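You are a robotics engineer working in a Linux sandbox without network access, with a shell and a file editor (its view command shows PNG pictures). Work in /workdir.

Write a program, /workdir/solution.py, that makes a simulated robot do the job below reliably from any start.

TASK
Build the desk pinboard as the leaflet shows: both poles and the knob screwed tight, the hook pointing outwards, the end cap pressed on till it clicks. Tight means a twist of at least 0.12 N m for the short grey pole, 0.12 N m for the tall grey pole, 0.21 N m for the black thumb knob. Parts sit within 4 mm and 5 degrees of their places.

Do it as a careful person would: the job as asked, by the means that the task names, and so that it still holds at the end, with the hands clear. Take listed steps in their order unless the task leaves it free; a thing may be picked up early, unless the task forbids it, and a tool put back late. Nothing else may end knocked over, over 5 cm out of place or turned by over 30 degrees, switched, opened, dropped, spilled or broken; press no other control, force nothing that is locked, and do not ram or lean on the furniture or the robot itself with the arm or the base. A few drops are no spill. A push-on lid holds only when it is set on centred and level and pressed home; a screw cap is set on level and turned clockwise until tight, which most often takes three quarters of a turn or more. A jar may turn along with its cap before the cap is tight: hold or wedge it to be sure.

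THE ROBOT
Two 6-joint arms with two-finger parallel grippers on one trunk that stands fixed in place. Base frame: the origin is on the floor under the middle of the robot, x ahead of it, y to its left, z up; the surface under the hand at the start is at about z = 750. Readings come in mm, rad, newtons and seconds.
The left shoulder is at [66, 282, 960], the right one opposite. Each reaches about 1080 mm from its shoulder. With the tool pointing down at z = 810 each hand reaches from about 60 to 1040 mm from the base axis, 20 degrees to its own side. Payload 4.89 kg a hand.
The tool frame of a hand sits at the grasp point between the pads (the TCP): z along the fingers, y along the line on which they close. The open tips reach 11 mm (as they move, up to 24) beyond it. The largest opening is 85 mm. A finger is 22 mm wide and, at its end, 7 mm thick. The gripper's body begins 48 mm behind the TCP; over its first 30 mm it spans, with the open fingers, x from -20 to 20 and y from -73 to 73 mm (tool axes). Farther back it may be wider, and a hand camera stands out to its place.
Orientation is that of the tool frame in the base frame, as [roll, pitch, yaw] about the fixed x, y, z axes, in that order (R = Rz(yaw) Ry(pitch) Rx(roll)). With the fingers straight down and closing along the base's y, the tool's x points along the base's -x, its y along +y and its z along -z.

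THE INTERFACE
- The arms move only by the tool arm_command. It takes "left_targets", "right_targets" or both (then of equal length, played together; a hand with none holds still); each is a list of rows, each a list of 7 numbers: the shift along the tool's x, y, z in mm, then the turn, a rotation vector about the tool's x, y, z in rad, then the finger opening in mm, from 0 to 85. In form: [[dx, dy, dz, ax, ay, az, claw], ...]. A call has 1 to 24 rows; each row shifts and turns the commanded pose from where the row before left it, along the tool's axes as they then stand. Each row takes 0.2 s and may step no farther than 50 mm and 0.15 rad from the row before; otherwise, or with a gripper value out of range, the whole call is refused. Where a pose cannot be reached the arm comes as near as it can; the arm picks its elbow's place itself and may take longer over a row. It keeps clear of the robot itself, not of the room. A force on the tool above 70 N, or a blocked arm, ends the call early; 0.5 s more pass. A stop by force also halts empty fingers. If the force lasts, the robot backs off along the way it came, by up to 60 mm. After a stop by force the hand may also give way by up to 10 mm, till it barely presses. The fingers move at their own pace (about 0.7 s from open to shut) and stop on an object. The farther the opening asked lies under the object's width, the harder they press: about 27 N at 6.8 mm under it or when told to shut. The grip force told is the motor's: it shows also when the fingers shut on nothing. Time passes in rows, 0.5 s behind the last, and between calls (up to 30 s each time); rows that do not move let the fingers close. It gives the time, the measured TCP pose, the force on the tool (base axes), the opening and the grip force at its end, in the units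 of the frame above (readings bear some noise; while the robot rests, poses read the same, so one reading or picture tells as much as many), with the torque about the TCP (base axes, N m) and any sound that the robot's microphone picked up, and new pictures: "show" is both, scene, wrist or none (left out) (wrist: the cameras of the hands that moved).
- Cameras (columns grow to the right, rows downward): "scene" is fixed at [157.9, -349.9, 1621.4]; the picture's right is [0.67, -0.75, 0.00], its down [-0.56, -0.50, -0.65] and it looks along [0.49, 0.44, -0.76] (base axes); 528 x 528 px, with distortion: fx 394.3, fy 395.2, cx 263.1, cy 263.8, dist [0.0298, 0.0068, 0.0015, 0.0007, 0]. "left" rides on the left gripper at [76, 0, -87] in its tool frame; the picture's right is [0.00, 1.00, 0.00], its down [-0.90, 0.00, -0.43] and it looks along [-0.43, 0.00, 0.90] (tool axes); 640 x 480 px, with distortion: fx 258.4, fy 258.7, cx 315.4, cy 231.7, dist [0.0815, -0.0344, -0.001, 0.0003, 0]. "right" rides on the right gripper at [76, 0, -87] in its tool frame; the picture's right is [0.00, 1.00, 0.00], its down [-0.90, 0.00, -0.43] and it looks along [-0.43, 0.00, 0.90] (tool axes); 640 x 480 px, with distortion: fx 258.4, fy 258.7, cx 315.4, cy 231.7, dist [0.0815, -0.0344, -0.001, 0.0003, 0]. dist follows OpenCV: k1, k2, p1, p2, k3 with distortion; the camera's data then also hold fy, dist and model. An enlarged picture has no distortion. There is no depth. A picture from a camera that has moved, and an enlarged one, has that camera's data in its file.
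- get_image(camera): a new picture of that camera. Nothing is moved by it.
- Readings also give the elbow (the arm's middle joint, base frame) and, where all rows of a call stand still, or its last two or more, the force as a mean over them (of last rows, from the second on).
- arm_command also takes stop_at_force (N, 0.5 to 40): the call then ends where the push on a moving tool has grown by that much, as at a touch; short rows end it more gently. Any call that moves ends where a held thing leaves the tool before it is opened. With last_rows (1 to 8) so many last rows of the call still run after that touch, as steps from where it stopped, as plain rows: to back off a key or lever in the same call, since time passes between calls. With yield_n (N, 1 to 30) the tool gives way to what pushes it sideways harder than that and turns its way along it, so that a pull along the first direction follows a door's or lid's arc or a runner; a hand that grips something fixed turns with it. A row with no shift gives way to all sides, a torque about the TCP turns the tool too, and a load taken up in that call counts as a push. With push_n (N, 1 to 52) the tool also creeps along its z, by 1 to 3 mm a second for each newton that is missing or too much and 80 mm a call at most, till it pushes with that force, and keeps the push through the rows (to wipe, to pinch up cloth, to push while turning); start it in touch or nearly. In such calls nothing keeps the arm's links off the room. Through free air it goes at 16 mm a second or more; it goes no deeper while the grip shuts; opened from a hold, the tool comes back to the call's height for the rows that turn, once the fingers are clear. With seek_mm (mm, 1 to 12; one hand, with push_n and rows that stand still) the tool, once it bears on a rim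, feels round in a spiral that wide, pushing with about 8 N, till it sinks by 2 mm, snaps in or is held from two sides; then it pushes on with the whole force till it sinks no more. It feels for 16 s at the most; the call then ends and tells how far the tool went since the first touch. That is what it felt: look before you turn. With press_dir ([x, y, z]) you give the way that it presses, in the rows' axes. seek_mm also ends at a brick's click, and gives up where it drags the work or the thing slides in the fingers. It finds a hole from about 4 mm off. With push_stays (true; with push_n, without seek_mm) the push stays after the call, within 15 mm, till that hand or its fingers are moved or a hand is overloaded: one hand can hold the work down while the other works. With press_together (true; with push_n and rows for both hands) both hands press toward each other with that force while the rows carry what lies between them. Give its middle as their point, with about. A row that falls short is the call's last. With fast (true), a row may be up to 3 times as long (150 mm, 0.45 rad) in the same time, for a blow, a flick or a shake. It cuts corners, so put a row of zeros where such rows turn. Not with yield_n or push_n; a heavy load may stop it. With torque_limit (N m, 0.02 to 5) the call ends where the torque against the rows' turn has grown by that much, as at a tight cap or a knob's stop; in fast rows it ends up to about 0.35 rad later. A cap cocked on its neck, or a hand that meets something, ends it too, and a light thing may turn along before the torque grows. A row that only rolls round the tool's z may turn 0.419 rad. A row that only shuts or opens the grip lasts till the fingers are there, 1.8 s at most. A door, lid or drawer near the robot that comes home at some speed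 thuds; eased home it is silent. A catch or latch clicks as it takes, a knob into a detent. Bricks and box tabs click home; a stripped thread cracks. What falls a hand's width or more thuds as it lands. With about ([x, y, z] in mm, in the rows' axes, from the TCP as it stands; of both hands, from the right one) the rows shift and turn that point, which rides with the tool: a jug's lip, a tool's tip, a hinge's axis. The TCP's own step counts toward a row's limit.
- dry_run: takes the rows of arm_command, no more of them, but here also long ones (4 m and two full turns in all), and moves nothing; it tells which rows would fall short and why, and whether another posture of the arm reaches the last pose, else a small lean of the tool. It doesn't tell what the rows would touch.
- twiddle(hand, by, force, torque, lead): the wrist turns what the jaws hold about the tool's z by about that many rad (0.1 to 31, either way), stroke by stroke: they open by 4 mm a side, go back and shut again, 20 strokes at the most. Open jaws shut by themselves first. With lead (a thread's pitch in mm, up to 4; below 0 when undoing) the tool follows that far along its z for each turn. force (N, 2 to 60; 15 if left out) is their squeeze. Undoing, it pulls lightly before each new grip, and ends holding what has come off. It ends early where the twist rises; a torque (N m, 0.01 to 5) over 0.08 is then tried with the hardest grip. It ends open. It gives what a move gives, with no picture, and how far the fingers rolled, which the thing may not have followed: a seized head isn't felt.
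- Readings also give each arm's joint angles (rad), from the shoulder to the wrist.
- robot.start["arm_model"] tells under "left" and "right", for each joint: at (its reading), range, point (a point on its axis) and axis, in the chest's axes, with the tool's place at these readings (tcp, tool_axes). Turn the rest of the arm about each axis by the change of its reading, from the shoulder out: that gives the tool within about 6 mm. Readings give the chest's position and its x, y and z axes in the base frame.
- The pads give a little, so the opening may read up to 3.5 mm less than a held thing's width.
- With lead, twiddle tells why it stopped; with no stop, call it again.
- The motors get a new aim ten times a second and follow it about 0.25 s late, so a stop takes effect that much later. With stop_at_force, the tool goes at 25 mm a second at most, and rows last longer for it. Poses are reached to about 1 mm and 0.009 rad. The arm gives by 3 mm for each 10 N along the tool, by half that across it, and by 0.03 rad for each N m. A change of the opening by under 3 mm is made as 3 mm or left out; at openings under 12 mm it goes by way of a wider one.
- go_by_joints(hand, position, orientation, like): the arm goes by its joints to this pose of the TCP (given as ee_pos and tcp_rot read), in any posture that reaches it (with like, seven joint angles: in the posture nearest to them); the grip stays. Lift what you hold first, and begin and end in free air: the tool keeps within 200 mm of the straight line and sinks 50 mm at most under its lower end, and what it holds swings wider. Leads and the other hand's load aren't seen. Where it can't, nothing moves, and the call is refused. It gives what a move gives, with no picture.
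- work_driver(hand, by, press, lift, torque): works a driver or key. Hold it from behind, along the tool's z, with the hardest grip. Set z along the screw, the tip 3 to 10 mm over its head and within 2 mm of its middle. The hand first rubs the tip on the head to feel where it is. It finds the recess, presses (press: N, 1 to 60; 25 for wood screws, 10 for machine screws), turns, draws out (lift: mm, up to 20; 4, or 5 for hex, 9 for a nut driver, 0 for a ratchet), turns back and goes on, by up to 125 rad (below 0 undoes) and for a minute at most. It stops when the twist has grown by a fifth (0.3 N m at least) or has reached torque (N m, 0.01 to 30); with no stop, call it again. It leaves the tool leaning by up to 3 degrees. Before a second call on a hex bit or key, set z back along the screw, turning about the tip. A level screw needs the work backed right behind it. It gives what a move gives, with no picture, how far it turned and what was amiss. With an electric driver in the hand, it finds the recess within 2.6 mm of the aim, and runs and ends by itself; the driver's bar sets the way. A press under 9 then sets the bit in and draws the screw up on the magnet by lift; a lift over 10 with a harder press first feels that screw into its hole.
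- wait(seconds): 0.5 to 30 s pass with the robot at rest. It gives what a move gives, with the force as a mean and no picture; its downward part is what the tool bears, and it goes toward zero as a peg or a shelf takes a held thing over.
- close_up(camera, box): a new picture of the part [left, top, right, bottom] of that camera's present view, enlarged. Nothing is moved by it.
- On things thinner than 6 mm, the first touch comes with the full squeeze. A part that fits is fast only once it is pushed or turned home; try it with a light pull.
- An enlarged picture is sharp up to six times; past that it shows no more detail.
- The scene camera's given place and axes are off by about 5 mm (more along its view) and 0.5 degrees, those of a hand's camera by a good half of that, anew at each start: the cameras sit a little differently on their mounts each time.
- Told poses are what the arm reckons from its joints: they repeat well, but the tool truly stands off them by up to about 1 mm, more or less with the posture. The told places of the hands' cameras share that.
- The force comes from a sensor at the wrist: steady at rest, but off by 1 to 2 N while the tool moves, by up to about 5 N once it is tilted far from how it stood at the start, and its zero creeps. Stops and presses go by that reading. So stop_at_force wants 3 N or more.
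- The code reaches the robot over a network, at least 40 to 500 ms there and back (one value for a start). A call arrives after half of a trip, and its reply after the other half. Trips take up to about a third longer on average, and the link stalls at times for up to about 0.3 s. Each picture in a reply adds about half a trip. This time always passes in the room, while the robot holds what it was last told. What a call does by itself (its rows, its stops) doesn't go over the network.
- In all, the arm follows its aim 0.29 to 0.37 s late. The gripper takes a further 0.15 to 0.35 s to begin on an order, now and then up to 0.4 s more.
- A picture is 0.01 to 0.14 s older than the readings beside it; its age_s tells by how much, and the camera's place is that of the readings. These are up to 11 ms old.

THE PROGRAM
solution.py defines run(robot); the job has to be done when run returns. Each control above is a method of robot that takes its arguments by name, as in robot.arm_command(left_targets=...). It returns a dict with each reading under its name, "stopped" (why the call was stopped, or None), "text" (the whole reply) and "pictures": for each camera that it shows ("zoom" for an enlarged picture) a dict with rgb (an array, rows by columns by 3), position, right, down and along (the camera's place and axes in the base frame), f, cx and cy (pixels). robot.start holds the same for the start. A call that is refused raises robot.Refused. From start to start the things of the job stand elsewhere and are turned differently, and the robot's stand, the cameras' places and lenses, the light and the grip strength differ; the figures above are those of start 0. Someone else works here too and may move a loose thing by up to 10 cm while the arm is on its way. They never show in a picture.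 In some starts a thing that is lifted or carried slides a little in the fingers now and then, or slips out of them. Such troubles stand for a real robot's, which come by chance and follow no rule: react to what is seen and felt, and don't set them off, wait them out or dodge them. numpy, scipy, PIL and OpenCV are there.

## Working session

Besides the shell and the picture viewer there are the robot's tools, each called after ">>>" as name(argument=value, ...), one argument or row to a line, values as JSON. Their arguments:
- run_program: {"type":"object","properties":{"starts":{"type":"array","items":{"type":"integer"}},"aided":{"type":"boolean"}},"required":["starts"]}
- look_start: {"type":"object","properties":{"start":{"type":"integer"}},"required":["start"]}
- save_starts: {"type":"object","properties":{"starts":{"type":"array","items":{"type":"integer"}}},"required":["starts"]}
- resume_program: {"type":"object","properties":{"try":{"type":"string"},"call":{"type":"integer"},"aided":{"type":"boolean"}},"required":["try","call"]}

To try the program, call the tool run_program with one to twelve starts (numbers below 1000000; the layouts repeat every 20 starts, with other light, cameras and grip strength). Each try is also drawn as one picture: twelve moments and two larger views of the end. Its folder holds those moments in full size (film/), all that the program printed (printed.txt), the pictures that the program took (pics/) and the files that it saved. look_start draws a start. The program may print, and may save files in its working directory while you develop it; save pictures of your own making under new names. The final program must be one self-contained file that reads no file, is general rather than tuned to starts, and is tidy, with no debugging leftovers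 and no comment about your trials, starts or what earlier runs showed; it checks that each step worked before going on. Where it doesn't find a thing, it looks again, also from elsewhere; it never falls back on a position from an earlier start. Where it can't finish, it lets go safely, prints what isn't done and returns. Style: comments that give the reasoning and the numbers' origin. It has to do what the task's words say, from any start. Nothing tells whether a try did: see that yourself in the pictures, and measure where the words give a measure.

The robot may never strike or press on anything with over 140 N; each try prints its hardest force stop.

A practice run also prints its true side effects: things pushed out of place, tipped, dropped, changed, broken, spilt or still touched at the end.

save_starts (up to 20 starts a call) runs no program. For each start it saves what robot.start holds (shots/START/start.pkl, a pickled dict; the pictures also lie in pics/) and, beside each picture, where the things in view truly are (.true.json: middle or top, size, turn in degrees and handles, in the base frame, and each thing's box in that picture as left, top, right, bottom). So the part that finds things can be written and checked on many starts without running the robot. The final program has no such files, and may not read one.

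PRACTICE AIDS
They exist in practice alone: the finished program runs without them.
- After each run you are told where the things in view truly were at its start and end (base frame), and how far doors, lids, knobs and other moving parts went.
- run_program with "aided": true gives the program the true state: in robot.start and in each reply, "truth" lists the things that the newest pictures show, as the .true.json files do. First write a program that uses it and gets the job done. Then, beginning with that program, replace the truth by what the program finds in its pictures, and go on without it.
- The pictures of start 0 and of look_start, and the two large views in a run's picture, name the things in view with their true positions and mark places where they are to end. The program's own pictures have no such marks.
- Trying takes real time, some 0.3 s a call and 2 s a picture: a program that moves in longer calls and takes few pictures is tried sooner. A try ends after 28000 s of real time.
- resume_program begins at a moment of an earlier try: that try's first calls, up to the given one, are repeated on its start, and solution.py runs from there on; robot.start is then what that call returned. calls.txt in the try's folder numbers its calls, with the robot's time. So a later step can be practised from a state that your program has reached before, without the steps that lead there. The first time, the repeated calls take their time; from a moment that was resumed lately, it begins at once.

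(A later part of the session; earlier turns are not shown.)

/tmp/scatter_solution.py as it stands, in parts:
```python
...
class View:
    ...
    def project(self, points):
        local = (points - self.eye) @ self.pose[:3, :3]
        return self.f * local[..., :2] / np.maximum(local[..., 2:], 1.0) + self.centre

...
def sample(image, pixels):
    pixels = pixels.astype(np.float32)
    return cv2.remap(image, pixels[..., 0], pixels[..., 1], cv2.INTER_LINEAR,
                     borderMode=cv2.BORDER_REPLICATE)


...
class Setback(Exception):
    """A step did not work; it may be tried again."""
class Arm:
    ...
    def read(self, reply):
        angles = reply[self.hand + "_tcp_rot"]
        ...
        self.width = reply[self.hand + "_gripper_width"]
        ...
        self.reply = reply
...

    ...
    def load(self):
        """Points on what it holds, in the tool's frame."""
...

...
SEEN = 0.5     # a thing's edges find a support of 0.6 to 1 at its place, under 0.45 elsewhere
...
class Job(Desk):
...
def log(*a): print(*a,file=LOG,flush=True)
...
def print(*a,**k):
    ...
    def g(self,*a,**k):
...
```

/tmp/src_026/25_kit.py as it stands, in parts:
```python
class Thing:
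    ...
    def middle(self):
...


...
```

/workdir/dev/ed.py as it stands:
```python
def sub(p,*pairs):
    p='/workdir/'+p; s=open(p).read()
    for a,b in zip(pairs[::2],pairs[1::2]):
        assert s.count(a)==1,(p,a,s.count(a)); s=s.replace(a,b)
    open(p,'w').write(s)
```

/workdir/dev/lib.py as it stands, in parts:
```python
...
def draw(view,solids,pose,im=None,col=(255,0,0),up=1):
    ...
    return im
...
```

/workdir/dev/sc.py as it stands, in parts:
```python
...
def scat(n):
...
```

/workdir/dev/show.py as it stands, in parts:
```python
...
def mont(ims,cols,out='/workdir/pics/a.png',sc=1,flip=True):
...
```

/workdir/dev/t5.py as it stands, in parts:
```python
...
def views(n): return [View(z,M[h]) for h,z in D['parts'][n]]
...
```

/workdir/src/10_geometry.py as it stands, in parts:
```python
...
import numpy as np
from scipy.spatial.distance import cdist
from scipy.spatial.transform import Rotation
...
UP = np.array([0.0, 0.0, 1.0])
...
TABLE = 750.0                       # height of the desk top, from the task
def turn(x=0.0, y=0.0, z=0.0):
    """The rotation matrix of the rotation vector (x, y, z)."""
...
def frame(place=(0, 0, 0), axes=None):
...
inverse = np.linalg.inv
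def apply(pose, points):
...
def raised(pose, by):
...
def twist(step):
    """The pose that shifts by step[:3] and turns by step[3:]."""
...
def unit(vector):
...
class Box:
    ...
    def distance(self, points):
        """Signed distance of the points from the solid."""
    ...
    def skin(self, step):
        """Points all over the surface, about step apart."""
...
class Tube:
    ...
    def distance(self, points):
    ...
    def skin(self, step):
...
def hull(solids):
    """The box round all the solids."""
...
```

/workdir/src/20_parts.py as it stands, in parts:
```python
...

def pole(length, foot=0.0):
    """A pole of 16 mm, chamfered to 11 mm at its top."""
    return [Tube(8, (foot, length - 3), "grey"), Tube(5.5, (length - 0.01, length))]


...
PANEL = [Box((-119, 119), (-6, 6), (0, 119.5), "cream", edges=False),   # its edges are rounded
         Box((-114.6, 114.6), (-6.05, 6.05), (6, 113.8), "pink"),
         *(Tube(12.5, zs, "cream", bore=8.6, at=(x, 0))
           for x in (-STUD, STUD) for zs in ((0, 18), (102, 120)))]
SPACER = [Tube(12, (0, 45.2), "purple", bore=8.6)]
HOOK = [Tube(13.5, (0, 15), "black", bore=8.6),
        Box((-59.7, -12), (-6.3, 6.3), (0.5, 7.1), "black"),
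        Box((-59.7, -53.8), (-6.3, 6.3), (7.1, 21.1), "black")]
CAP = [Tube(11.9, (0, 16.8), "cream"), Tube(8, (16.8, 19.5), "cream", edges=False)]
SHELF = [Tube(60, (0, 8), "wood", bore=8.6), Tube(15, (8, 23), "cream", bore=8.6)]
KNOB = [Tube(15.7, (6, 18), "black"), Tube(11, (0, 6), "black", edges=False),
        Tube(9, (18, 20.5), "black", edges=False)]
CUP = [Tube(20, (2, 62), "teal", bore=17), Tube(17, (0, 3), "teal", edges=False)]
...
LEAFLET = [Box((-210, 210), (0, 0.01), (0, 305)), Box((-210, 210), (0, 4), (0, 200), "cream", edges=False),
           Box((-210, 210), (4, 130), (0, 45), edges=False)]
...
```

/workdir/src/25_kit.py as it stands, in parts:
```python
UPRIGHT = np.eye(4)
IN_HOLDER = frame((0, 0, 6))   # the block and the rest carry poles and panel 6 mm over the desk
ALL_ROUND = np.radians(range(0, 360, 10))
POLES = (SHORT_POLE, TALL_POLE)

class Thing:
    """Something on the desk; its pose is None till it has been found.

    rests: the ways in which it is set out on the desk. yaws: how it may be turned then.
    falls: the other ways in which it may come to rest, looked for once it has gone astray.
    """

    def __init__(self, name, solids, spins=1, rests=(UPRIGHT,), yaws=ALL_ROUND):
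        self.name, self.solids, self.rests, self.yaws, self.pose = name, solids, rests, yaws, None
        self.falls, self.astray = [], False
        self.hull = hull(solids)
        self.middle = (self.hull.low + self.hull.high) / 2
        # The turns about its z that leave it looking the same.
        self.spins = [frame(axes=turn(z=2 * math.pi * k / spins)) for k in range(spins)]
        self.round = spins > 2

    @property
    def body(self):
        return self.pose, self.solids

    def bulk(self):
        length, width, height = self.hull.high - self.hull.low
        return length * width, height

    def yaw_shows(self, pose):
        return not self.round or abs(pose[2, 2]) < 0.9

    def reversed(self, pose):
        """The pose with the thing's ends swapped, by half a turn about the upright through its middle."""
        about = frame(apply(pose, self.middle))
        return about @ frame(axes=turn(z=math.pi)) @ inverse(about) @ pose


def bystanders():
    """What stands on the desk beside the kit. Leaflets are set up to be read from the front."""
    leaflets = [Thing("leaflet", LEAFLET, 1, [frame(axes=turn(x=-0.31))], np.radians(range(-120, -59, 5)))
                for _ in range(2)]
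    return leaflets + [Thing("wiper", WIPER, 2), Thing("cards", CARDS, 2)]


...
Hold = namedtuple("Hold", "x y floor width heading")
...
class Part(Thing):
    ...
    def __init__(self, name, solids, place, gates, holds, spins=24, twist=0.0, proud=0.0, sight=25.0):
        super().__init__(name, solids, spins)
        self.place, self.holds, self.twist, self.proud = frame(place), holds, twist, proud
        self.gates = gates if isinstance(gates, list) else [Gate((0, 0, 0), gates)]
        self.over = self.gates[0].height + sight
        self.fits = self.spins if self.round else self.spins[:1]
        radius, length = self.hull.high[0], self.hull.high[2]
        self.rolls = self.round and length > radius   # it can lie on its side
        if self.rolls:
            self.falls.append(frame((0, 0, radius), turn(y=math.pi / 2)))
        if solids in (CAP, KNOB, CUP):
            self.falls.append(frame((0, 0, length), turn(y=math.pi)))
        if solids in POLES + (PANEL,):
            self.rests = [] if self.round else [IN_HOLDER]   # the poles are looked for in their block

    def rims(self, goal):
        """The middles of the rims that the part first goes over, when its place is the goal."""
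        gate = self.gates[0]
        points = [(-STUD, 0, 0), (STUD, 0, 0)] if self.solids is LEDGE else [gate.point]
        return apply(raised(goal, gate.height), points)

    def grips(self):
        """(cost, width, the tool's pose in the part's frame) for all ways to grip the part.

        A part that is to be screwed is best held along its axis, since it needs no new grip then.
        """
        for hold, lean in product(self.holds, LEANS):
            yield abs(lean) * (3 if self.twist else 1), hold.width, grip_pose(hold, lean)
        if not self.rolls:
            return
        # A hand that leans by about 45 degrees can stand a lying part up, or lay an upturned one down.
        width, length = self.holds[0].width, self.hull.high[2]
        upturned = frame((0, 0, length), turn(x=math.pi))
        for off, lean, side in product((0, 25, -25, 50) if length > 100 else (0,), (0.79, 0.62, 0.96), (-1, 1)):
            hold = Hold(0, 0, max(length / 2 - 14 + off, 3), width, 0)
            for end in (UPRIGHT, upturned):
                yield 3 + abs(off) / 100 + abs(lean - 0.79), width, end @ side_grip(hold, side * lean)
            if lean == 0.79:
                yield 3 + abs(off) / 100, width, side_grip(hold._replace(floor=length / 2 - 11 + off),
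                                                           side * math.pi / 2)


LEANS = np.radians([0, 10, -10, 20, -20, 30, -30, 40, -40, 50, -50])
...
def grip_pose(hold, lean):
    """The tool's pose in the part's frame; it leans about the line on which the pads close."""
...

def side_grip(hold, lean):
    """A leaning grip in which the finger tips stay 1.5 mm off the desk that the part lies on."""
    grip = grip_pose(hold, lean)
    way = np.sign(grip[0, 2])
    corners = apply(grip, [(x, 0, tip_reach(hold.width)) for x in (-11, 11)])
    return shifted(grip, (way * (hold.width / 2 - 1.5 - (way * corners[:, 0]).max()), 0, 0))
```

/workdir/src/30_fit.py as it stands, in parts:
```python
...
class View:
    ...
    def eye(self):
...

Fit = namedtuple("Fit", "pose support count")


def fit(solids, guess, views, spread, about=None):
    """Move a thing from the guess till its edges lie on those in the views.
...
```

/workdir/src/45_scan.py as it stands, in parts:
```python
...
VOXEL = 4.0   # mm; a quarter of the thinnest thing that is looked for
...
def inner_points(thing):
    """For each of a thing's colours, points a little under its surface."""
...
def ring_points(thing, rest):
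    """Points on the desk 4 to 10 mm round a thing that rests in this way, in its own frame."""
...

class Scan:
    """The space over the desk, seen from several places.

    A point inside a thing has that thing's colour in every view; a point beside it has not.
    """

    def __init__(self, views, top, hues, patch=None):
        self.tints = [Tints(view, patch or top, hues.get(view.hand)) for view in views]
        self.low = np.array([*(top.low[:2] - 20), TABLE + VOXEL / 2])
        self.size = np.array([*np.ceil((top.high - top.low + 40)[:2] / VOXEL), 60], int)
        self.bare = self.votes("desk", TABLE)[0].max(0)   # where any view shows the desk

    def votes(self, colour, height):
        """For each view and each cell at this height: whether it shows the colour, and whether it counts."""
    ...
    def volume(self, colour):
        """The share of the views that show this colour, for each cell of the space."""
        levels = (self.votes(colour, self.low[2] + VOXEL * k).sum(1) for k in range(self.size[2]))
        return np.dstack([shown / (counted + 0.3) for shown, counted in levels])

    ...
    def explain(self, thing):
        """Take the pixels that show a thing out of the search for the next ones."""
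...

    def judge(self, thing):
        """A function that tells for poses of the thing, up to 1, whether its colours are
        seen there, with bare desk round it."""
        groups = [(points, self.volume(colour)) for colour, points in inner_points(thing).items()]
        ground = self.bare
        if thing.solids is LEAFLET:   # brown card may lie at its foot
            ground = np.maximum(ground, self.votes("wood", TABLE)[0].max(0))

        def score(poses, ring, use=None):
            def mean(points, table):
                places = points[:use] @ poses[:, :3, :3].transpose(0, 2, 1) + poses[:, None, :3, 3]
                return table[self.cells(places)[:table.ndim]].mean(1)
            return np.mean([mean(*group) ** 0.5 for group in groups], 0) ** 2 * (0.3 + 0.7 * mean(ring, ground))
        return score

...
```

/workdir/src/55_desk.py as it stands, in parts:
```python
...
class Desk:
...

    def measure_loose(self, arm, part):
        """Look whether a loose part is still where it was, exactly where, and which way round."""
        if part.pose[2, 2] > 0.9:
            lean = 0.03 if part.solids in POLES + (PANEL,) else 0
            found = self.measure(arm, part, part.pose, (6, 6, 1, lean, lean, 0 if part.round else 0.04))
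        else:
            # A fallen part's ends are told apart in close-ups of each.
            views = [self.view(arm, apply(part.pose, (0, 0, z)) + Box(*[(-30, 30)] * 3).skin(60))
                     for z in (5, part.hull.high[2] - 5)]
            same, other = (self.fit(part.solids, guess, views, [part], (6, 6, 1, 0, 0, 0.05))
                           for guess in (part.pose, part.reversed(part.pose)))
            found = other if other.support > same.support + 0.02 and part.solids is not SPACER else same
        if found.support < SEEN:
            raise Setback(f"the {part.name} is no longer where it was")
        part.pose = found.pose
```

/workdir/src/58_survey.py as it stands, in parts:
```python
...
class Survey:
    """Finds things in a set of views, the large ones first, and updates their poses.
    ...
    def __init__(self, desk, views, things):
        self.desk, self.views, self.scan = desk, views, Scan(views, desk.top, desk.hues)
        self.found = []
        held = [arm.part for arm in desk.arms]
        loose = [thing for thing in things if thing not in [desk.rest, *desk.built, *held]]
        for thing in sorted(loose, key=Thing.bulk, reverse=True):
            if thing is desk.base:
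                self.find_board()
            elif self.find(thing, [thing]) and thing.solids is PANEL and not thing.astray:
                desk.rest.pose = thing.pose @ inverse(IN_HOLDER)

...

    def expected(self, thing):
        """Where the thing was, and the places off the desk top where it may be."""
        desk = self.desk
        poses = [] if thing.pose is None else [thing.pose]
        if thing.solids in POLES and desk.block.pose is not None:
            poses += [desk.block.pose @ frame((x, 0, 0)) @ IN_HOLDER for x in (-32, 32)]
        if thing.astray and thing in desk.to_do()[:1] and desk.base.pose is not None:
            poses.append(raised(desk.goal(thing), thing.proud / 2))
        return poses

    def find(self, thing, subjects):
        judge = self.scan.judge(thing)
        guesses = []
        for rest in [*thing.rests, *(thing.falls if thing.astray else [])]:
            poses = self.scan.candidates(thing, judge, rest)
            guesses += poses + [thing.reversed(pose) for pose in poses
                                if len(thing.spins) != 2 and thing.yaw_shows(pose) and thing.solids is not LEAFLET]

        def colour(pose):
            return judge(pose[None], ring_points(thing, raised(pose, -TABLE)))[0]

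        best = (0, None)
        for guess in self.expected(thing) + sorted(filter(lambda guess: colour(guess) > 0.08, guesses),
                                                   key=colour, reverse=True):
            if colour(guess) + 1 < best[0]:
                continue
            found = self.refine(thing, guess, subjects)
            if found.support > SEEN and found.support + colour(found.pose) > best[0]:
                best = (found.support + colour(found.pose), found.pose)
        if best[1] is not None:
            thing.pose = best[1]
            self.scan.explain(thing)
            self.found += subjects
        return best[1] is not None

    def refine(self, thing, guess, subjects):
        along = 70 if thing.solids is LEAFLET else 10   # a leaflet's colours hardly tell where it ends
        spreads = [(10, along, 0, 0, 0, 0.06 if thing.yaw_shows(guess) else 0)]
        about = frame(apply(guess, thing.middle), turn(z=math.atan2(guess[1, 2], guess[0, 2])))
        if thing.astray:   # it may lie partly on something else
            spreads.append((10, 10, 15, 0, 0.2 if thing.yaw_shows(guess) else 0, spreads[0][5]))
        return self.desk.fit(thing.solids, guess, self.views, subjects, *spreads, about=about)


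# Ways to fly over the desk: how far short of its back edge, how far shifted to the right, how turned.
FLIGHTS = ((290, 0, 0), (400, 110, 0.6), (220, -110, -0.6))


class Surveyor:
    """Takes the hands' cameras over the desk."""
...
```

View /workdir/pics/a.png

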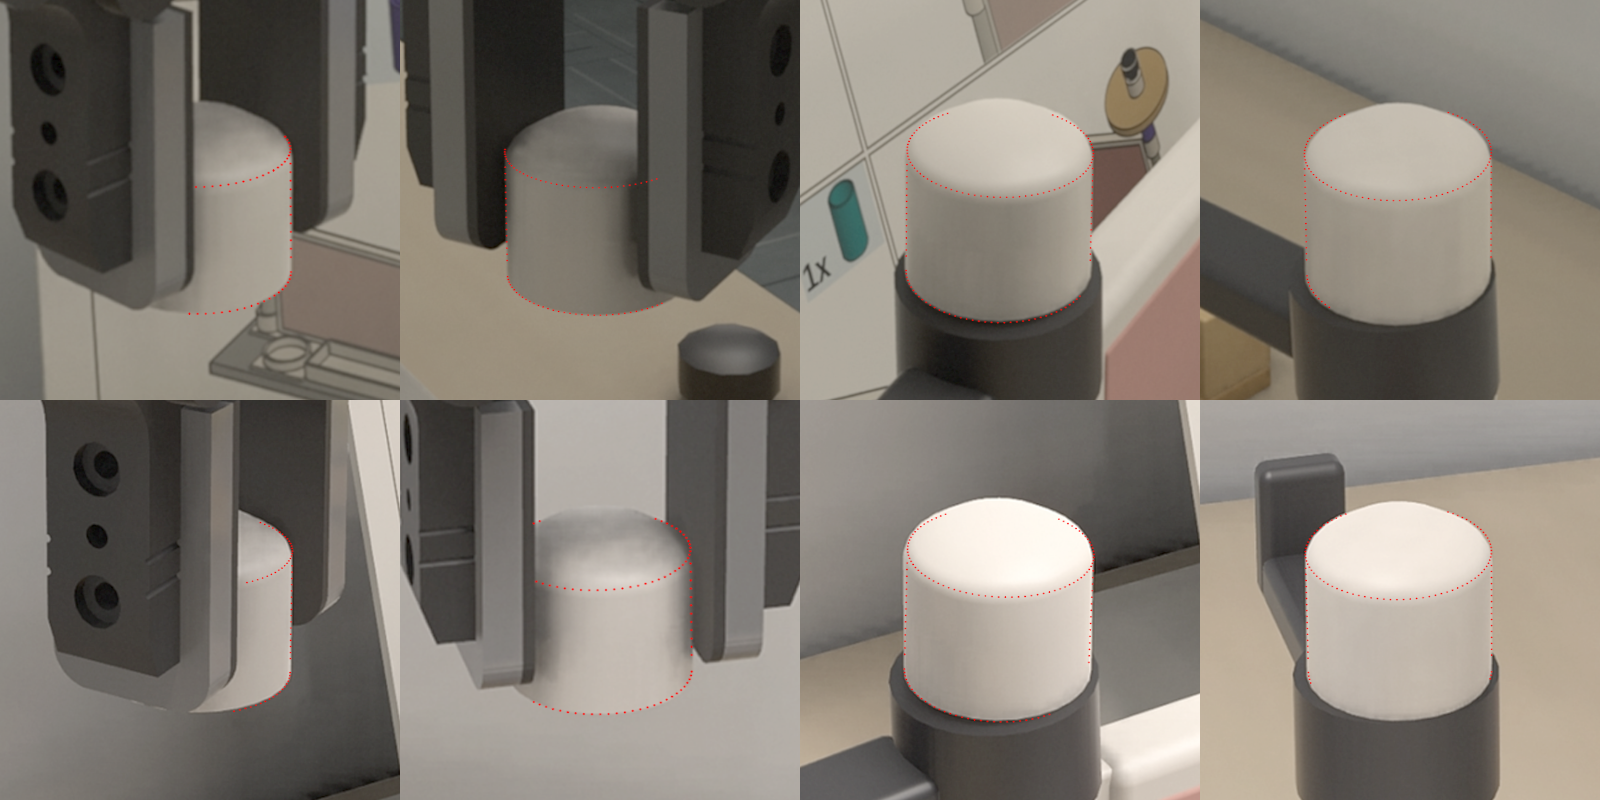

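```bash
cd /workdir; cp -r src /tmp/src_032; cp -r src dev/src_032; PYTHONPATH=dev python - <<'E'
from ed import sub
sub('src/20_parts.py','''def pole(length, foot=0.0):
    """A pole of 16 mm, chamfered to 11 mm at its top."""
    return [Tube(8, (foot, length - 3), "grey"), Tube(5.5, (length - 0.01, length))]''',
'''def pole(length):
    """A pole of 16 mm, chamfered to 11 mm at its top, with the threaded hole in its foot."""
    return [Tube(8, (0, length - 3), "grey"), Tube(5.5, (length - 0.01, length)), Tube(3.3, (0, 0.01))]''',
'''CAP = [Tube(11.9, (0, 16.8), "cream"), Tube(8, (16.8, 19.5), "cream", edges=False)]''',
'''CAP = [Tube(11.9, (0, 16.8), "cream", bore=8.2), Tube(8.3, (12, 19.5), "cream", edges=False)]''',
'''KNOB = [Tube(15.7, (6, 18), "black"), Tube(11, (0, 6), "black", edges=False),
        Tube(9, (18, 20.5), "black", edges=False)]''',
'''KNOB = [Tube(15.7, (6.2, 18.2), "black"), Tube(11, (0, 6.2), "black"),
        Tube(9, (18.2, 20.5), "black", edges=False)]''')

s=open('src/25_kit.py').read()
a=s.index('class Thing:'); b=s.index('def bystanders')
s=s[:a]+'''class Thing:
    """Something on the desk; its pose is None till it has been found.

    rests: the ways in which it is set out on the desk. yaws: how it may be turned then.
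    """

    def __init__(self, name, solids, spins=1, rests=(UPRIGHT,), yaws=ALL_ROUND):
        self.name, self.solids, self.rests, self.yaws, self.pose = name, solids, rests, yaws, None
        self.astray = False   # whether it may have fallen, and lie anyhow
        self.hull = hull(solids)
        self.middle, self.size = (self.hull.low + self.hull.high) / 2, self.hull.high - self.hull.low
        # The turns about its z that leave it looking the same.
        self.spins = [frame(axes=turn(z=2 * math.pi * k / spins)) for k in range(spins)]
        self.round = spins > 2

    @property
    def body(self):
        return self.pose, self.solids

    def bulk(self):
        return self.size[0] * self.size[1], self.size[2]

    def yaw_shows(self, pose):
        return not self.round or abs(pose[2, 2]) < 0.9

    def centred(self, place, axes):
        """Its pose with its middle at this place."""
        return frame(place - axes @ self.middle, axes)

    def lowest(self, pose):
        return apply(pose, skin(self.solids, 4))[:, 2].min()

    def reversed(self, pose):
        """The pose with the thing's ends swapped, by half a turn about the upright through its middle."""
        return self.centred(apply(pose, self.middle), turn(z=math.pi) @ pose[:3, :3])


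'''+s[b:]
a=s.index('        radius, length = self.hull.high[0]'); b=s.index('    def rims(')
s=s[:a]+'''        if solids in POLES + (PANEL,):
            self.rests = [] if self.round else [IN_HOLDER]   # the poles are looked for in their block
        if solids is SPACER:   # its ends are alike
            self.spins = self.spins + [self.centred(self.middle, turn(x=math.pi)) @ spin for spin in self.spins]
        # How it may be tipped after a fall. The knob also rests on both its rims, at 0.9 rad.
        self.tips = ([turn(y=angle) for angle in (0, math.pi / 2, math.pi, 0.9)] if self.round
                     else [turn(x=k * math.pi / 2) for k in range(4)])

'''+s[b:]
a=s.index('    def grips(self):'); b=s.index('LEANS = ')
s=s[:a]+'''    def lookalikes(self, pose):
        """The poses that look much like this one from afar."""
        if self.size.max() > 2.2 * np.median(self.size):   # a slender part shows how it runs
            turns = [pose[:3, :3] @ end @ tip
                     for end in (np.eye(3), turn(y=math.pi)) for tip in self.tips[:1 if self.round else 4]]
        else:
            turns = [turn(z=yaw) @ tip for tip in self.tips for yaw in ALL_ROUND[::3 if self.yaw_shows(tip) else 36]]
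        return [self.centred(apply(pose, self.middle), axes) for axes in turns]

    def pinches(self):
        """The lines along which the pads can close on the fallen part: a point, a direction, the width."""
        axes, length = self.pose[:3, :3], self.size[2]
        if self.solids is HOOK:
            return zip([(-23.1, 0, 7.5), (0, 0, 7.5), (0, 0, 7.5)], axes.T, (73.2, 27, 15))
        if not self.round or self.solids is SHELF:
            return []
        across = np.cross(UP, axes[:, 2]) + 0.01 * axes[:, 1]
        heights = [0.57 * length] + [share * length for share in (0.3, 0.8) if length > 60]
        lines = [((0, 0, height), unit(across), self.holds[0].width) for height in heights]
        return lines + [(self.middle, axes[:, 2], length)] * int(length < 60)

    def grips(self):
        """(cost, width, the tool's pose in the part's frame) for all ways to grip the part as it lies.

        A part that is to be screwed is best held along its axis, since it needs no new grip then.
        A fallen one can be stood up by a hand that leans one way as it takes it, and then the other way.
        """
        if self.pose[2, 2] > 0.9:
            for hold, lean in product(self.holds, LEANS):
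                yield abs(lean) * (3 if self.twist else 1), hold.width, grip_pose(hold, lean)
            return
        ground = max(self.lowest(self.pose), TABLE) + 1.5
        for point, way, width in self.pinches():
            x, y, z = apply(self.pose, point)
            for floor, side, lean in product({max(ground, z - 12), max(ground, z - 6)}, (-1, 1), LEANS):
                if abs(way[2]) < 0.3:
                    hold = Hold(x, y, floor, width, math.atan2(way[1], way[0]) + side * math.pi / 2)
                    yield (floor - ground) / 30, width, inverse(self.pose) @ grip_pose(hold, lean)


'''+s[b:]
s=s[:s.index('\n\ndef side_grip')]+'\n'
open('src/25_kit.py','w').write(s.rstrip('\n')+'\n')

sub('src/30_fit.py','''Fit = namedtuple("Fit", "pose support count")
''','''class Fit(namedtuple("Fit", "pose support count")):
    @property
    def evidence(self):
        """Edges that are found speak for the pose, missing ones against it; 0.4 is found by chance."""
        return (self.support - 0.4) * self.count
''')

s=open('src/45_scan.py').read()
s=s.replace('''class Scan:
''','''def shell_points(thing):
    """Points 6 to 12 mm outside a thing's hull, in its own frame."""
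    points = np.random.default_rng(0).uniform(thing.hull.low - 12, thing.hull.high + 12, (2000, 3))
    return points[np.abs(thing.hull.distance(points) - 9) < 3][:200]


class Scan:
''')
s=s.replace('''TABLE + VOXEL / 2])
        self.size = np.array([*np.ceil((top.high - top.low + 40)[:2] / VOXEL), 60], int)''','''TABLE - VOXEL / 2])
        self.size = np.array([*np.ceil((top.high - top.low + 40)[:2] / VOXEL), 62], int)''')
s=s.replace('''        """The share of the views that show this colour, for each cell of the space."""
        levels = (self.votes(colour, self.low[2] + VOXEL * k).sum(1) for k in range(self.size[2]))
        return np.dstack([shown / (counted + 0.3) for shown, counted in levels])''','''        """The share of the views that show this colour, for each cell; the lowest cells lie under the desk's top."""
        levels = (self.votes(colour, self.low[2] + VOXEL * k).sum(1) for k in range(1, self.size[2]))
        return np.dstack([0 * self.bare] + [shown / (counted + 0.3) for shown, counted in levels])''')
a=s.index('    def judge(self')
s=s[:a]+'''    def judge(self, groups, ground):
        """A function that tells for poses, up to 1, whether a thing's colours are seen there
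        (groups of its points, each with a volume), and the ground at the points of a ring round it."""
        def score(poses, ring, use=None):
            def mean(points, table):
                places = points[:use] @ poses[:, :3, :3].transpose(0, 2, 1) + poses[:, None, :3, 3]
                return table[self.cells(places)[:table.ndim]].mean(1)
            return np.mean([mean(*group) ** 0.5 for group in groups], 0) ** 2 * (0.3 + 0.7 * mean(ring, ground))
        return score

    def colours(self, thing):
        return [(points, self.volume(colour)) for colour, points in inner_points(thing).items()]

    def desk_judge(self, thing):
        """A judge for a thing with bare desk round it. Brown card may lie at a leaflet's foot."""
        card = self.votes("wood", TABLE)[0].max(0) if thing.solids is LEAFLET else 0
        return self.judge(self.colours(thing), np.maximum(self.bare, card))

    def candidates(self, thing, judge, rest):
        """The best few poses for a thing that rests on the desk in this way."""
        places = self.low + VOXEL * np.mgrid[5:self.size[0] - 5:2, 5:self.size[1] - 5:2, :1].reshape(3, -1).T
        places[:, 2] = TABLE + apply(rest, thing.middle)[2]
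        turns = [turn(z=yaw) @ rest[:3, :3] for yaw in (thing.yaws if thing.yaw_shows(rest) else [0])]
        return best_poses(thing, partial(judge, ring=ring_points(thing, rest)), places, turns, (5, 5, 0, 0, 0, 0.06))

    def leads(self, part):
        """The best few poses for a part that may lie anyhow, and on top of other things."""
        groups = self.colours(part)
        coloured = np.max([volume for _, volume in groups], 0)
        score = partial(self.judge(groups, 1 - coloured), ring=shell_points(part))
        thick = uniform_filter(coloured, 3)[:, :, ::2]
        cells = np.array(np.unravel_index(np.argsort(-thick, None)[:6000], thick.shape)).T * [1, 1, 2]
        turns = [turn(z=yaw) @ tip for tip in part.tips for yaw in (ALL_ROUND if part.yaw_shows(tip) else [0])]
        poses = best_poses(part, score, self.low + VOXEL * cells, turns, (3, 3, 3, 0.05, 0.05, 0.05))
        return [pose for pose in poses if score(pose[None])[0] > 0.15]


def best_poses(thing, score, places, turns, scatter):
    """Up to five poses, 30 mm apart, that score best with the thing's middle at one of the places."""
    shortlist = []
    for axes in turns:
        poses = np.tile(thing.centred(np.zeros(3), axes), (len(places), 1, 1))
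        poses[:, :3, 3] += places
        shortlist.append(poses[np.argsort(-score(poses, use=10))[:200]])
    poses = np.vstack(shortlist)
    poses, found = poses[np.argsort(-score(poses))], []
    while len(poses) and len(found) < 5:
        found.append(polish(score, poses[0], thing.middle, scatter))
        poses = poses[np.linalg.norm((poses - poses[0])[:, :2] @ [*thing.middle, 1], axis=1) > 30]
    return found


def polish(score, pose, middle, scatter):
    """Climb to the best pose nearby, by ever smaller random steps."""
    random = np.random.default_rng(0)
    for share in (1, 1, 0.6, 0.6, 0.3, 0.3, 0.15):
        about = frame(apply(pose, middle))
        trials = np.array([pose] + [about @ twist(step) @ inverse(about) @ pose
                                    for step in random.normal(0, share, (60, 6)) * scatter])
        pose = trials[score(trials).argmax()]
    return pose
'''
open('src/45_scan.py','w').write(s)

s=open('src/58_survey.py').read()
s=s.replace('''        held = [arm.part for arm in desk.arms]
        loose = [thing for thing in things if thing not in [desk.rest, *desk.built, *held]]
''','''        held = [arm.part for arm in desk.arms]
        loose = [thing for thing in things if thing not in [desk.rest, *desk.built, *held] and not thing.astray]
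''').replace('''thing.solids is PANEL and not thing.astray:''','''thing.solids is PANEL:''')
a=s.index('    def expected('); b=s.index('# Ways to fly')
s=s[:a]+'''    def find(self, thing, subjects):
        found = None if thing.pose is None else self.refine(thing, thing.pose, subjects)
        pose = found.pose if found and found.support > SEEN + 0.1 else self.search(thing, subjects)
        if pose is not None:
            thing.pose = pose
            self.scan.explain(thing)
            self.found += subjects
        return pose is not None

    def search(self, thing, subjects):
        """The best pose for a thing that is not plainly where it was; None if there is none."""
        judge, block = self.scan.desk_judge(thing), self.desk.block
        guesses = [] if thing.pose is None else [thing.pose]
        if thing.solids in POLES and block.pose is not None:
            guesses += [block.pose @ frame((x, 0, 0)) @ IN_HOLDER for x in (-32, 32)]
        proposed = [pose for rest in thing.rests for pose in self.scan.candidates(thing, judge, rest)]
        if len(thing.spins) == 1 and thing.solids is not LEAFLET:
            proposed += [thing.reversed(pose) for pose in proposed]

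        def colour(pose):
            return judge(pose[None], ring_points(thing, raised(pose, -TABLE)))[0]

        best = (0, None)
        for guess in guesses + sorted(filter(lambda pose: colour(pose) > 0.08, proposed), key=colour, reverse=True):
            if colour(guess) + 1 < best[0]:
                continue
            found = self.refine(thing, guess, subjects)
            if found.support > SEEN and found.support + colour(found.pose) > best[0]:
                best = (found.support + colour(found.pose), found.pose)
        return best[1]

    def refine(self, thing, guess, subjects):
        along = 70 if thing.solids is LEAFLET else 10   # a leaflet's colours hardly tell where it ends
        about = frame(apply(guess, thing.middle), turn(z=math.atan2(guess[1, 2], guess[0, 2])))
        return self.desk.fit(thing.solids, guess, self.views, subjects,
                             (10, along, 0, 0, 0, 0 if thing.round else 0.06), about=about)


'''+s[b:]
open('src/58_survey.py','w').write(s)
E
sed -n 1,16p src/10_geometry.py; sed -i 's/^from scipy.spatial.distance/from scipy.ndimage import uniform_filter\nfrom scipy.spatial.distance/' src/10_geometry.py
cd dev; cat > sc2.py <<'E'
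# leads for the scattered parts vs truth
from sc import *
for n in map(int,sys.argv[1:]):
    job,F,C,T=scat(n); t0=time.time(); S=Survey(job,F[0],job.things); print(n,'missing',[t.name for t in job.things if t not in S.found and not t.astray],f'{time.time()-t0:.0f}s'); out={}
    for p in sorted(job.parts,key=Thing.bulk,reverse=True):
        if not p.astray: continue
        t0=time.time(); L=S.scan.leads(p); t=T[p.name]; out[p.name]=L
        G=S.scan.colours(p); sc=partial(S.scan.judge(G,1-np.max([v for _,v in G],0)),ring=shell_points(p))
        c=np.array(t['centre']) if t else np.zeros(3)
        print('  ',p.name,t and t['tilt'],' | '.join((f"{(apply(P,p.middle)-c).round()} t{math.degrees(math.acos(np.clip(P[2,2],-1,1))):.0f}" if np.linalg.norm(apply(P,p.middle)-c)<35 or not t else 'x')+f" {sc(P[None])[0]:.2f}" for P in L),flush=True)
    pickle.dump(out,open(f'/tmp/leads{n}.pkl','wb'))
E
(python sc2.py 41 43 45 > /tmp/a.txt 2>&1 &  python sc2.py 58 59 > /tmp/b.txt 2>&1; wait); cat /tmp/a.txt /tmp/b.txt | sed 's/  */ /g'
```

```text
import math
from collections import namedtuple
from contextlib import suppress
from copy import copy
from functools import lru_cache, partial
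from itertools import combinations, islice, product

import cv2
import numpy as np
from scipy.spatial.distance import cdist
from scipy.spatial.transform import Rotation

# ======================================================================================
# Frames. Lengths are in mm, angles in rad; a pose is a 4 x 4 matrix.
# ======================================================================================

41 missing ['panel rest'] 9s
 ledge 10 [ 3. 14. -8.] t2 0.73 | x 0.71 | x 0.70 | x 0.67 | x 0.65
 shelf 0 x 0.21 | x 0.20 | x 0.20 | x 0.20 | x 0.20
 cup 90 [ 2. -26. -14.] t88 0.57 | x 0.52 | [ 1. 13. -13.] t86 0.51 | x 0.47 | x 0.46
 knob 83 x 0.66 | x 0.64 | x 0.63 | x 0.63 | x 0.64
 spacer 0 [-0. -2. 1.] t2 0.76
 end cap 97 [-1. 0. 6.] t89 0.77 | x 0.65 | x 0.70 | x 0.66 | x 0.65
 tall pole 0 x 0.59 | x 0.58 | x 0.58 | x 0.48 | x 0.47
 short pole 99 [-0. -1. -5.] t89 0.69 | x 0.61 | [15. 1. -7.] t91 0.64 | [-21. -3. -5.] t89 0.60 | x 0.50
43 missing ['panel rest'] 9s
 panel 0 [-2. -2. -2.] t180 0.42 | [17. 7. -2.] t180 0.38 | [-25. -12. -7.] t4 0.36 | x 0.29 | x 0.29
 hook 90 x 0.66 | x 0.62 | x 0.61 | x 0.55 | x 0.57
 cup 90 [1. 0. 1.] t91 0.64 | x 0.49 | x 0.49 | x 0.49 | x 0.48
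 knob 0 [1. 0. 3.] t50 0.80 | x 0.67 | x 0.62 | x 0.58 | x 0.60
 spacer 0 [0. 1. 2.] t178 0.78 | x 0.39 | x 0.32
 end cap 180 x 0.68 | x 0.66 | x 0.66 | x 0.57 | [-3. -0. 6.] t86 0.66
 tall pole 0 x 0.57 | x 0.57 | x 0.63 | x 0.60 | x 0.57
 short pole 90 x 0.63 | [ -0. -12. -14.] t92 0.65 | x 0.57 | x 0.58 | x 0.61
45 missing ['panel rest'] 6s
 ledge 0 [5. 7. 5.] t3 0.71 | [ 5. -19. 3.] t1 0.72 | [ 2. 35. 0.] t178 0.70 | x 0.69 | x 0.67
 shelf 0 x 0.33 | x 0.28 | x 0.22 | x 0.21 | x 0.21
 hook 0 [-2. 2. 3.] t4 0.77 | x 0.63 | x 0.64 | x 0.63 | x 0.58
 cup 90 [ 6. -27. -4.] t1 0.56 | [ -0. 9. -15.] t89 0.54 | x 0.49 | x 0.51 | x 0.48
 knob 180 x 0.64 | x 0.61 | x 0.61 | x 0.59 | x 0.59
 spacer 90 [-0. -1. -1.] t90 0.79 | [-8. 10. 8.] t49 0.63 | x 0.42
 end cap 97 [-0. 0. 5.] t86 0.78 | x 0.72 | x 0.75 | x 0.68 | x 0.68
 tall pole 90 [ -6. -15. -0.] t91 0.75 | [ 4. 16. -0.] t91 0.73 | x 0.66 | x 0.60 | x 0.61
 short pole 90 x 0.73 | x 0.72 | x 0.60 | x 0.60 | x 0.60
58 missing ['panel rest'] 16s
 ledge 14 [ 9. 6. -25.] t1 0.75 | [ 4. -22. -27.] t1 0.73 | x 0.72 | x 0.70 | x 0.72
 shelf 0 x 0.21 | x 0.21 | x 0.21 | x 0.20 | x 0.20
 hook 0 [-1. 2. 1.] t8 0.77 | x 0.64 | x 0.64 | x 0.64 | x 0.62
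 cup 90 [-0. -3. 1.] t88 0.61 | x 0.52 | x 0.52 | x 0.51 | x 0.51
 knob 0 [ 3. -0. 5.] t88 0.78 | x 0.64 | x 0.62 | x 0.61 | x 0.61
 end cap 0 [-0. -0. 7.] t90 0.80 | x 0.69 | x 0.65 | x 0.65 | x 0.66
 tall pole 0 [ 1. 3. 31.] t5 0.59 | x 0.51 | x 0.47 | x 0.45 | x 0.47
 short pole 90 x 0.62 | x 0.56 | x 0.60 | x 0.47 | x 0.45
59 missing ['panel rest'] 7s
 shelf 0 x 0.18 | x 0.17 | x 0.17 | x 0.16 | x 0.16
 panel 0 x 0.26 | x 0.24 | x 0.28 | x 0.21 | x 0.22
 hook 0 [-2. -0. 5.] t12 0.70 | x 0.60 | x 0.62 | x 0.59 | x 0.60
 cup 90 [-1. -2. 1.] t94 0.62 | x 0.51 | x 0.51 | x 0.50 | x 0.49
 knob 52 x 0.68 | x 0.64 | [-1. -4. 1.] t89 0.62 | x 0.61 | x 0.62
 spacer 90 [-1. -2. 1.] t94 0.76 | x 0.43 | x 0.45 | [ -5. -11. 10.] t39 0.61 | x 0.35
 end cap 97 [-1. -2. 5.] t90 0.76 | x 0.57 | x 0.55 | x 0.55 | x 0.56
 tall pole 0 x 0.64 | x 0.61 | x 0.61 | x 0.54 | x 0.52
 short pole 0 x 0.66 | [ -3. -7. -18.] t177 0.62 | x 0.61 | x 0.61 | x 0.57
```

```bash
cd /workdir; PYTHONPATH=dev python - <<'E'
from ed import sub
s=open('src/55_desk.py').read()
a=s.index('    def measure_loose(')
s=s[:a]+'''    def measure_loose(self, arm, part):
        """Look whether a loose part is still where it was, and exactly where."""
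        lean = 0.03 if part.solids in POLES + (PANEL,) else 0
        view = self.view(arm, apply(part.pose, part.hull.skin(40)))
        found = self.fit(part.solids, part.pose, [view], [part], (6, 6, 1, lean, lean, 0.04 * part.yaw_shows(part.pose)),
                         about=frame(apply(part.pose, part.middle)))
        if found.support < SEEN:
            raise Setback(f"the {part.name} is no longer where it was")
        part.pose = found.pose

    def make_out(self, part, lead, views):
        """How a part lies that is about at this lead, from close views. The best guesses get a second round."""
        x, y, z = part.size
        spread = np.array([12, 12, 12, *np.minimum(16 / np.array([max(y, z), max(x, z), max(x, y)]), 0.27)])
        spread[5] *= not part.round
        poses = part.lookalikes(lead)
        for share, keep in ((1, 4), (0.4, 4), (0.2, 1)):
            fits = sorted((self.fit(part.solids, pose, views, [part], share * spread, about=pose @ frame(part.middle))
                           for pose in poses), key=lambda found: -found.evidence)[:keep]
            poses = [found.pose for found in fits]
        return fits[0]
'''
open('src/55_desk.py','w').write(s)
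E
cd dev; cat > sc3.py <<'E'
# make_out on the close views, lead = truth + noise
from sc import *
rng=np.random.default_rng(1)
def tilt(P): return math.degrees(math.acos(np.clip(P[2,2],-1,1)))
_fit=Desk.fit; LAST=[]
def f2(s,*a,**k):
    r=_fit(s,*a,**k); LAST.append(r); return r
Desk.fit=f2
for n in map(int,sys.argv[1:]):
    job,F,C,T=scat(n); out={}; ims=[]
    for p in job.parts:
        if len(C.get(p.name,[]))<2: continue
        t=T[p.name]; c=np.array(t['centre']); best=None; t0=time.time(); LAST.clear()
        L=[P for P in pickle.load(open(f'/tmp/leads{n}.pkl','rb')).get(p.name,[]) if np.linalg.norm(apply(P,p.middle)-c)<30]
        axes=L[0][:3,:3] if L else turn(z=math.radians(t['yaw']))@(turn(y=math.radians(t['tilt'])) if p.round else turn(x=math.radians(t['tilt'])))
        f=job.make_out(p,p.centred(c+rng.uniform(-6,6,3),axes),C[p.name])
        rival=max([g.evidence for g in LAST if g.pose[:3,2]@f.pose[:3,2]<.8]+[-99])
        print(n,p.name,f"true t{t['tilt']} got t{tilt(f.pose):.0f}",(apply(f.pose,p.middle)-c).round(),f'sup {f.support:.2f} ev {f.evidence:.0f} rival {rival:.0f} {time.time()-t0:.0f}s',flush=True); out[p.name]=f.pose
    pickle.dump(out,open(f'/tmp/made{n}.pkl','wb'))
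E
(python sc3.py 41 43 45 > /tmp/a.txt 2>&1 &  python sc3.py 58 59 > /tmp/b.txt 2>&1; wait); cat /tmp/a.txt /tmp/b.txt | sed 's/  */ /g'
```

```text
41 tall pole true t0 got t0 [-0. 1. 0.] sup 0.70 ev 119 rival 111 1s
41 spacer true t0 got t180 [-0. 1. 0.] sup 0.93 ev 219 rival 218 8s
41 hook true t0 got t1 [-1. 1. -0.] sup 0.78 ev 166 rival 93 5s
41 end cap true t97 got t96 [-0. 0. 1.] sup 0.72 ev 116 rival 102 7s
41 shelf true t0 got t0 [-1. 1. 0.] sup 0.88 ev 268 rival 173 10s
41 cup true t90 got t90 [-1. -0. -1.] sup 0.76 ev 159 rival 113 9s
43 short pole true t90 got t90 [0. 1. 0.] sup 0.91 ev 175 rival 135 1s
43 tall pole true t0 got t0 [-0. 1. 0.] sup 0.56 ev 74 rival 58 2s
43 panel true t0 got t1 [-1. -0. 0.] sup 0.81 ev 197 rival 197 6s
43 spacer true t0 got t180 [0. 2. 1.] sup 0.95 ev 221 rival 220 7s
43 hook true t90 got t89 [-0. -1. 1.] sup 0.78 ev 160 rival 86 4s
43 end cap true t180 got t180 [-0. 2. 0.] sup 0.95 ev 199 rival 146 7s
43 shelf true t0 got t0 [-1. -0. 1.] sup 0.45 ev 30 rival 4 10s
43 knob true t0 got t1 [0. 1. 1.] sup 0.68 ev 89 rival 14 8s
43 cup true t90 got t88 [-1. -1. 1.] sup 0.37 ev -13 rival -40 8s
45 ledge true t0 got t0 [-0. -0. 1.] sup 0.84 ev 328 rival 61 7s
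45 tall pole true t90 got t90 [0. 1. 0.] sup 0.76 ev 147 rival 114 2s
45 spacer true t90 got t90 [-1. 0. 0.] sup 0.94 ev 205 rival 205 7s
45 hook true t0 got t0 [-1. 1. 1.] sup 0.85 ev 228 rival 112 5s
45 end cap true t97 got t98 [0. 1. 0.] sup 0.63 ev 64 rival 51 4s
45 shelf true t0 got t0 [-1. 0. 2.] sup 0.92 ev 304 rival 207 5s
45 cup true t90 got t90 [-0. 0. 1.] sup 0.84 ev 190 rival 161 4s
58 ledge true t14 got t14 [-0. 1. 1.] sup 0.79 ev 295 rival 124 7s
58 short pole true t90 got t96 [-6. 4. 3.] sup 0.27 ev -45 rival -47 1s
58 tall pole true t0 got t0 [ 1. -1. 0.] sup 0.75 ev 137 rival 115 2s
58 spacer true t0 got t180 [ 0. -0. 1.] sup 0.98 ev 229 rival 228 8s
58 hook true t0 got t0 [-0. 1. 0.] sup 0.86 ev 231 rival 126 5s
58 end cap true t0 got t2 [ 1. -1. -0.] sup 0.67 ev 79 rival 58 8s
58 shelf true t0 got t0 [-0. 1. 1.] sup 0.92 ev 305 rival 206 12s
58 knob true t0 got t0 [-0. -1. 0.] sup 0.71 ev 104 rival 6 8s
58 cup true t90 got t90 [1. 1. 0.] sup 0.84 ev 192 rival 146 9s
59 short pole true t0 got t0 [-1. -0. 1.] sup 0.68 ev 92 rival 72 1s
59 tall pole true t0 got t0 [-0. -1. 1.] sup 0.70 ev 139 rival 98 2s
59 panel true t0 got t0 [-1. -0. -0.] sup 0.84 ev 172 rival 172 5s
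59 spacer true t90 got t90 [-2. -0. 0.] sup 0.84 ev 175 rival 177 8s
59 hook true t0 got t180 [-1. -0. -8.] sup 0.41 ev 7 rival -55 5s
59 end cap true t97 got t81 [ 2. -1. 2.] sup 0.53 ev 48 rival 25 7s
59 shelf true t0 got t0 [-1. -1. 1.] sup 0.92 ev 291 rival 194 11s
59 knob true t52 got t51 [ 1. -1. 2.] sup 0.64 ev 76 rival 33 8s
59 cup true t90 got t89 [-0. 1. 0.] sup 0.64 ev 95 rival 95 8s
```

```bash
cd /workdir/dev; cat > sc4.py <<'E'
from sc import *
ims=[]
for a in sys.argv[1:]:
    n,name=a.split(':'); job,F,C,T=scat(int(n)); P=pickle.load(open(f'/tmp/made{n}.pkl','rb'))[name]; p=[p for p in job.parts if p.name==name][0]
    for v in C[name]:
        im=draw(v,p.solids,P)[::-1,::-1].copy(); cv2.putText(im,a,(5,30),0,1,(255,255,0),2); ims.append(im)
mont(ims,4,sc=.62,flip=False)
E
python sc4.py 59:cup "59:end cap" 59:hook "41:end cap" "45:end cap" 59:knob
```

```text
(no output)
```

View /workdir/pics/a.png

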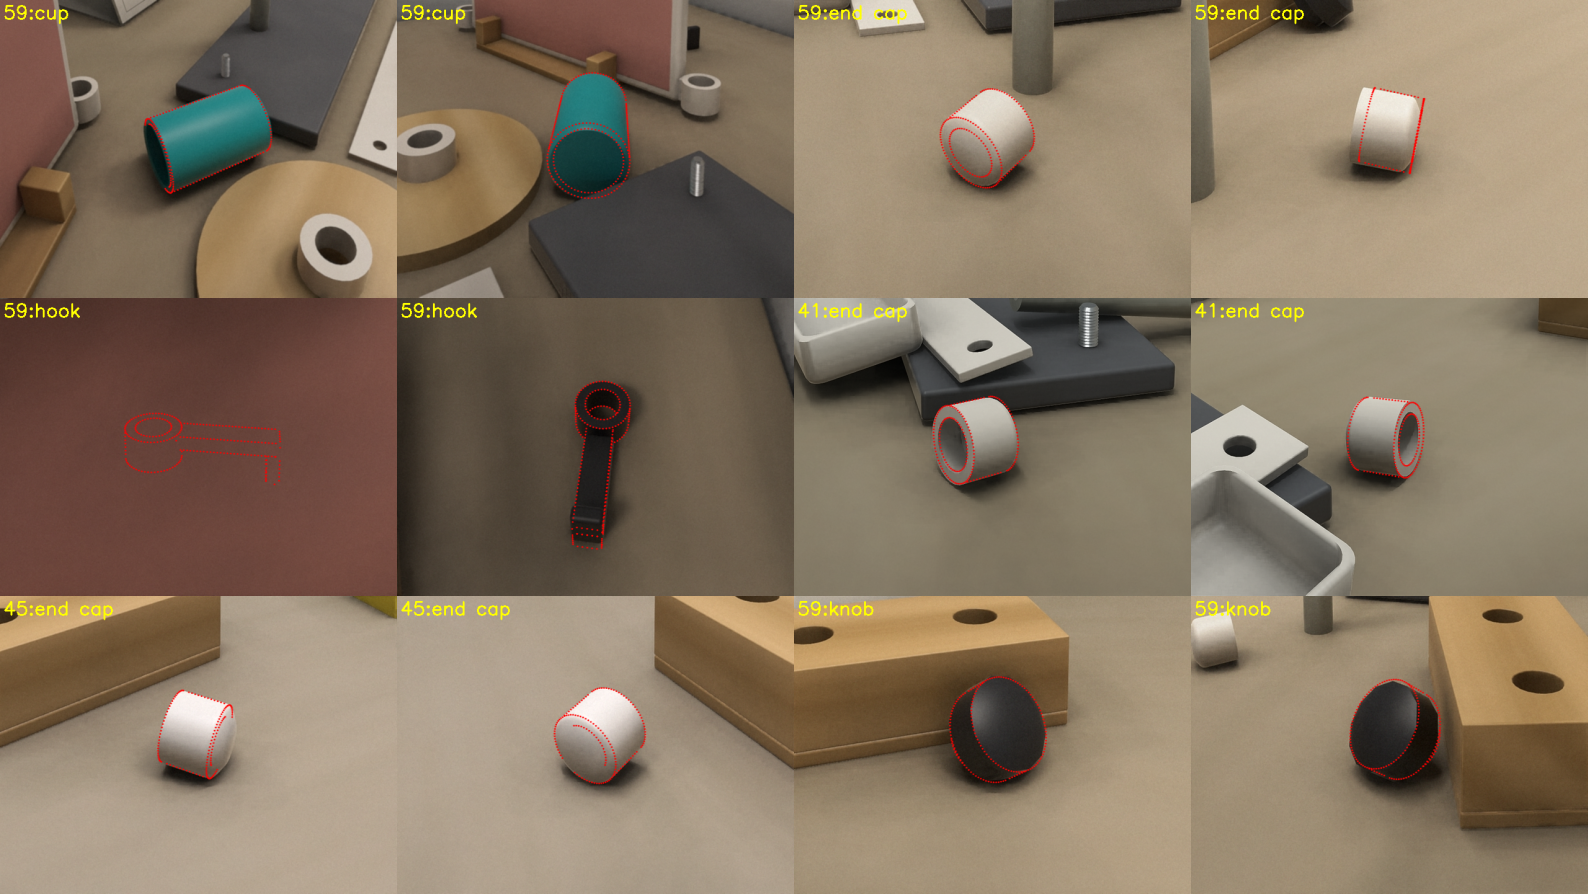

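```bash
cd /workdir/dev; cat > sc5.py <<'E'
from sc import *
M={'end cap':(0,8.2),'cup':(62,17),'short pole':(0,3.3),'tall pole':(0,3.3)}
a=np.linspace(0,2*np.pi,24,False); circle=np.c_[np.cos(a),np.sin(a),0*a]
for n in (41,43,45,58,59):
    job,F,C,T=scat(n); made=pickle.load(open(f'/tmp/made{n}.pkl','rb'))
    for p in job.parts:
        if p.name not in M or p.name not in made: continue
        z,r=M[p.name]; out=[]
        P=made[p.name]; Q=P@p.centred(p.middle,turn(x=np.pi)); Q=job.fit(p.solids,Q,C[p.name],[p],(2,2,3,.1,.1,0) if p.size[2]<70 else (1,1,3,.01,.01,0),about=Q@frame(p.middle)).pose
        for tag,X in (('as',P),('rev',Q)):
            o=[]
            for v in C[p.name]:
                face=unit(v.eye-apply(X,(0,0,z)))@X[:3,2]*(1 if z else -1)
                if face<.2 or apply(X,(0,0,z))[2]<755 or p.solids in POLES and abs(X[2,2])>.9: continue
                g=np.log(v.rgb.astype(np.float32).mean(2)+8)
                i,u=(sample(g,v.project(apply(X,circle*q+[0,0,z]))[None])[0] for q in (r-1.8,r+1.5))
                o.append(f'f{face:.1f} med {np.median(u-i):.2f} mean {np.mean(u-i):.2f} q25 {np.percentile(u-i,25):.2f}')
            out.append(f'{tag} {o}')
        if 'f' in str(out).replace('rev',''): print(n,p.name,T[p.name]['tilt'],*out)
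E
python sc5.py
```

```text
41 end cap 97 as ['f0.5 med 0.52 mean 0.45 q25 0.17', 'f0.4 med 0.59 mean 0.49 q25 0.06'] rev []
41 cup 90 as [] rev ['f0.8 med 0.11 mean 0.31 q25 -0.00']
43 short pole 90 as [] rev ['f0.7 med 0.01 mean 0.00 q25 -0.03']
43 end cap 180 as ['f0.5 med 0.57 mean 0.56 q25 0.51', 'f0.5 med 0.76 mean 0.71 q25 0.62'] rev []
43 cup 90 as [] rev ['f0.5 med -0.00 mean -0.01 q25 -0.02', 'f0.3 med -0.00 mean -0.03 q25 -0.03']
45 tall pole 90 as ['f0.7 med 0.67 mean 0.74 q25 0.31'] rev []
45 end cap 97 as [] rev ['f0.2 med -0.01 mean -0.04 q25 -0.16', 'f0.6 med 0.00 mean -0.02 q25 -0.14']
45 cup 90 as ['f0.4 med 0.65 mean 0.78 q25 0.28'] rev ['f0.8 med 0.02 mean 0.28 q25 -0.02']
58 short pole 90 as ['f0.6 med 0.05 mean -0.03 q25 -0.24'] rev []
58 end cap 0 as [] rev ['f0.5 med -0.03 mean -0.06 q25 -0.09', 'f0.5 med -0.04 mean -0.04 q25 -0.06']
58 cup 90 as ['f0.7 med 0.72 mean 0.92 q25 0.32'] rev ['f0.5 med 0.02 mean 0.14 q25 -0.03']
59 end cap 97 as ['f0.6 med -0.01 mean -0.05 q25 -0.17'] rev []
59 cup 90 as ['f0.8 med 0.31 mean 0.30 q25 0.02'] rev ['f0.2 med 0.36 mean 0.42 q25 0.23']
```

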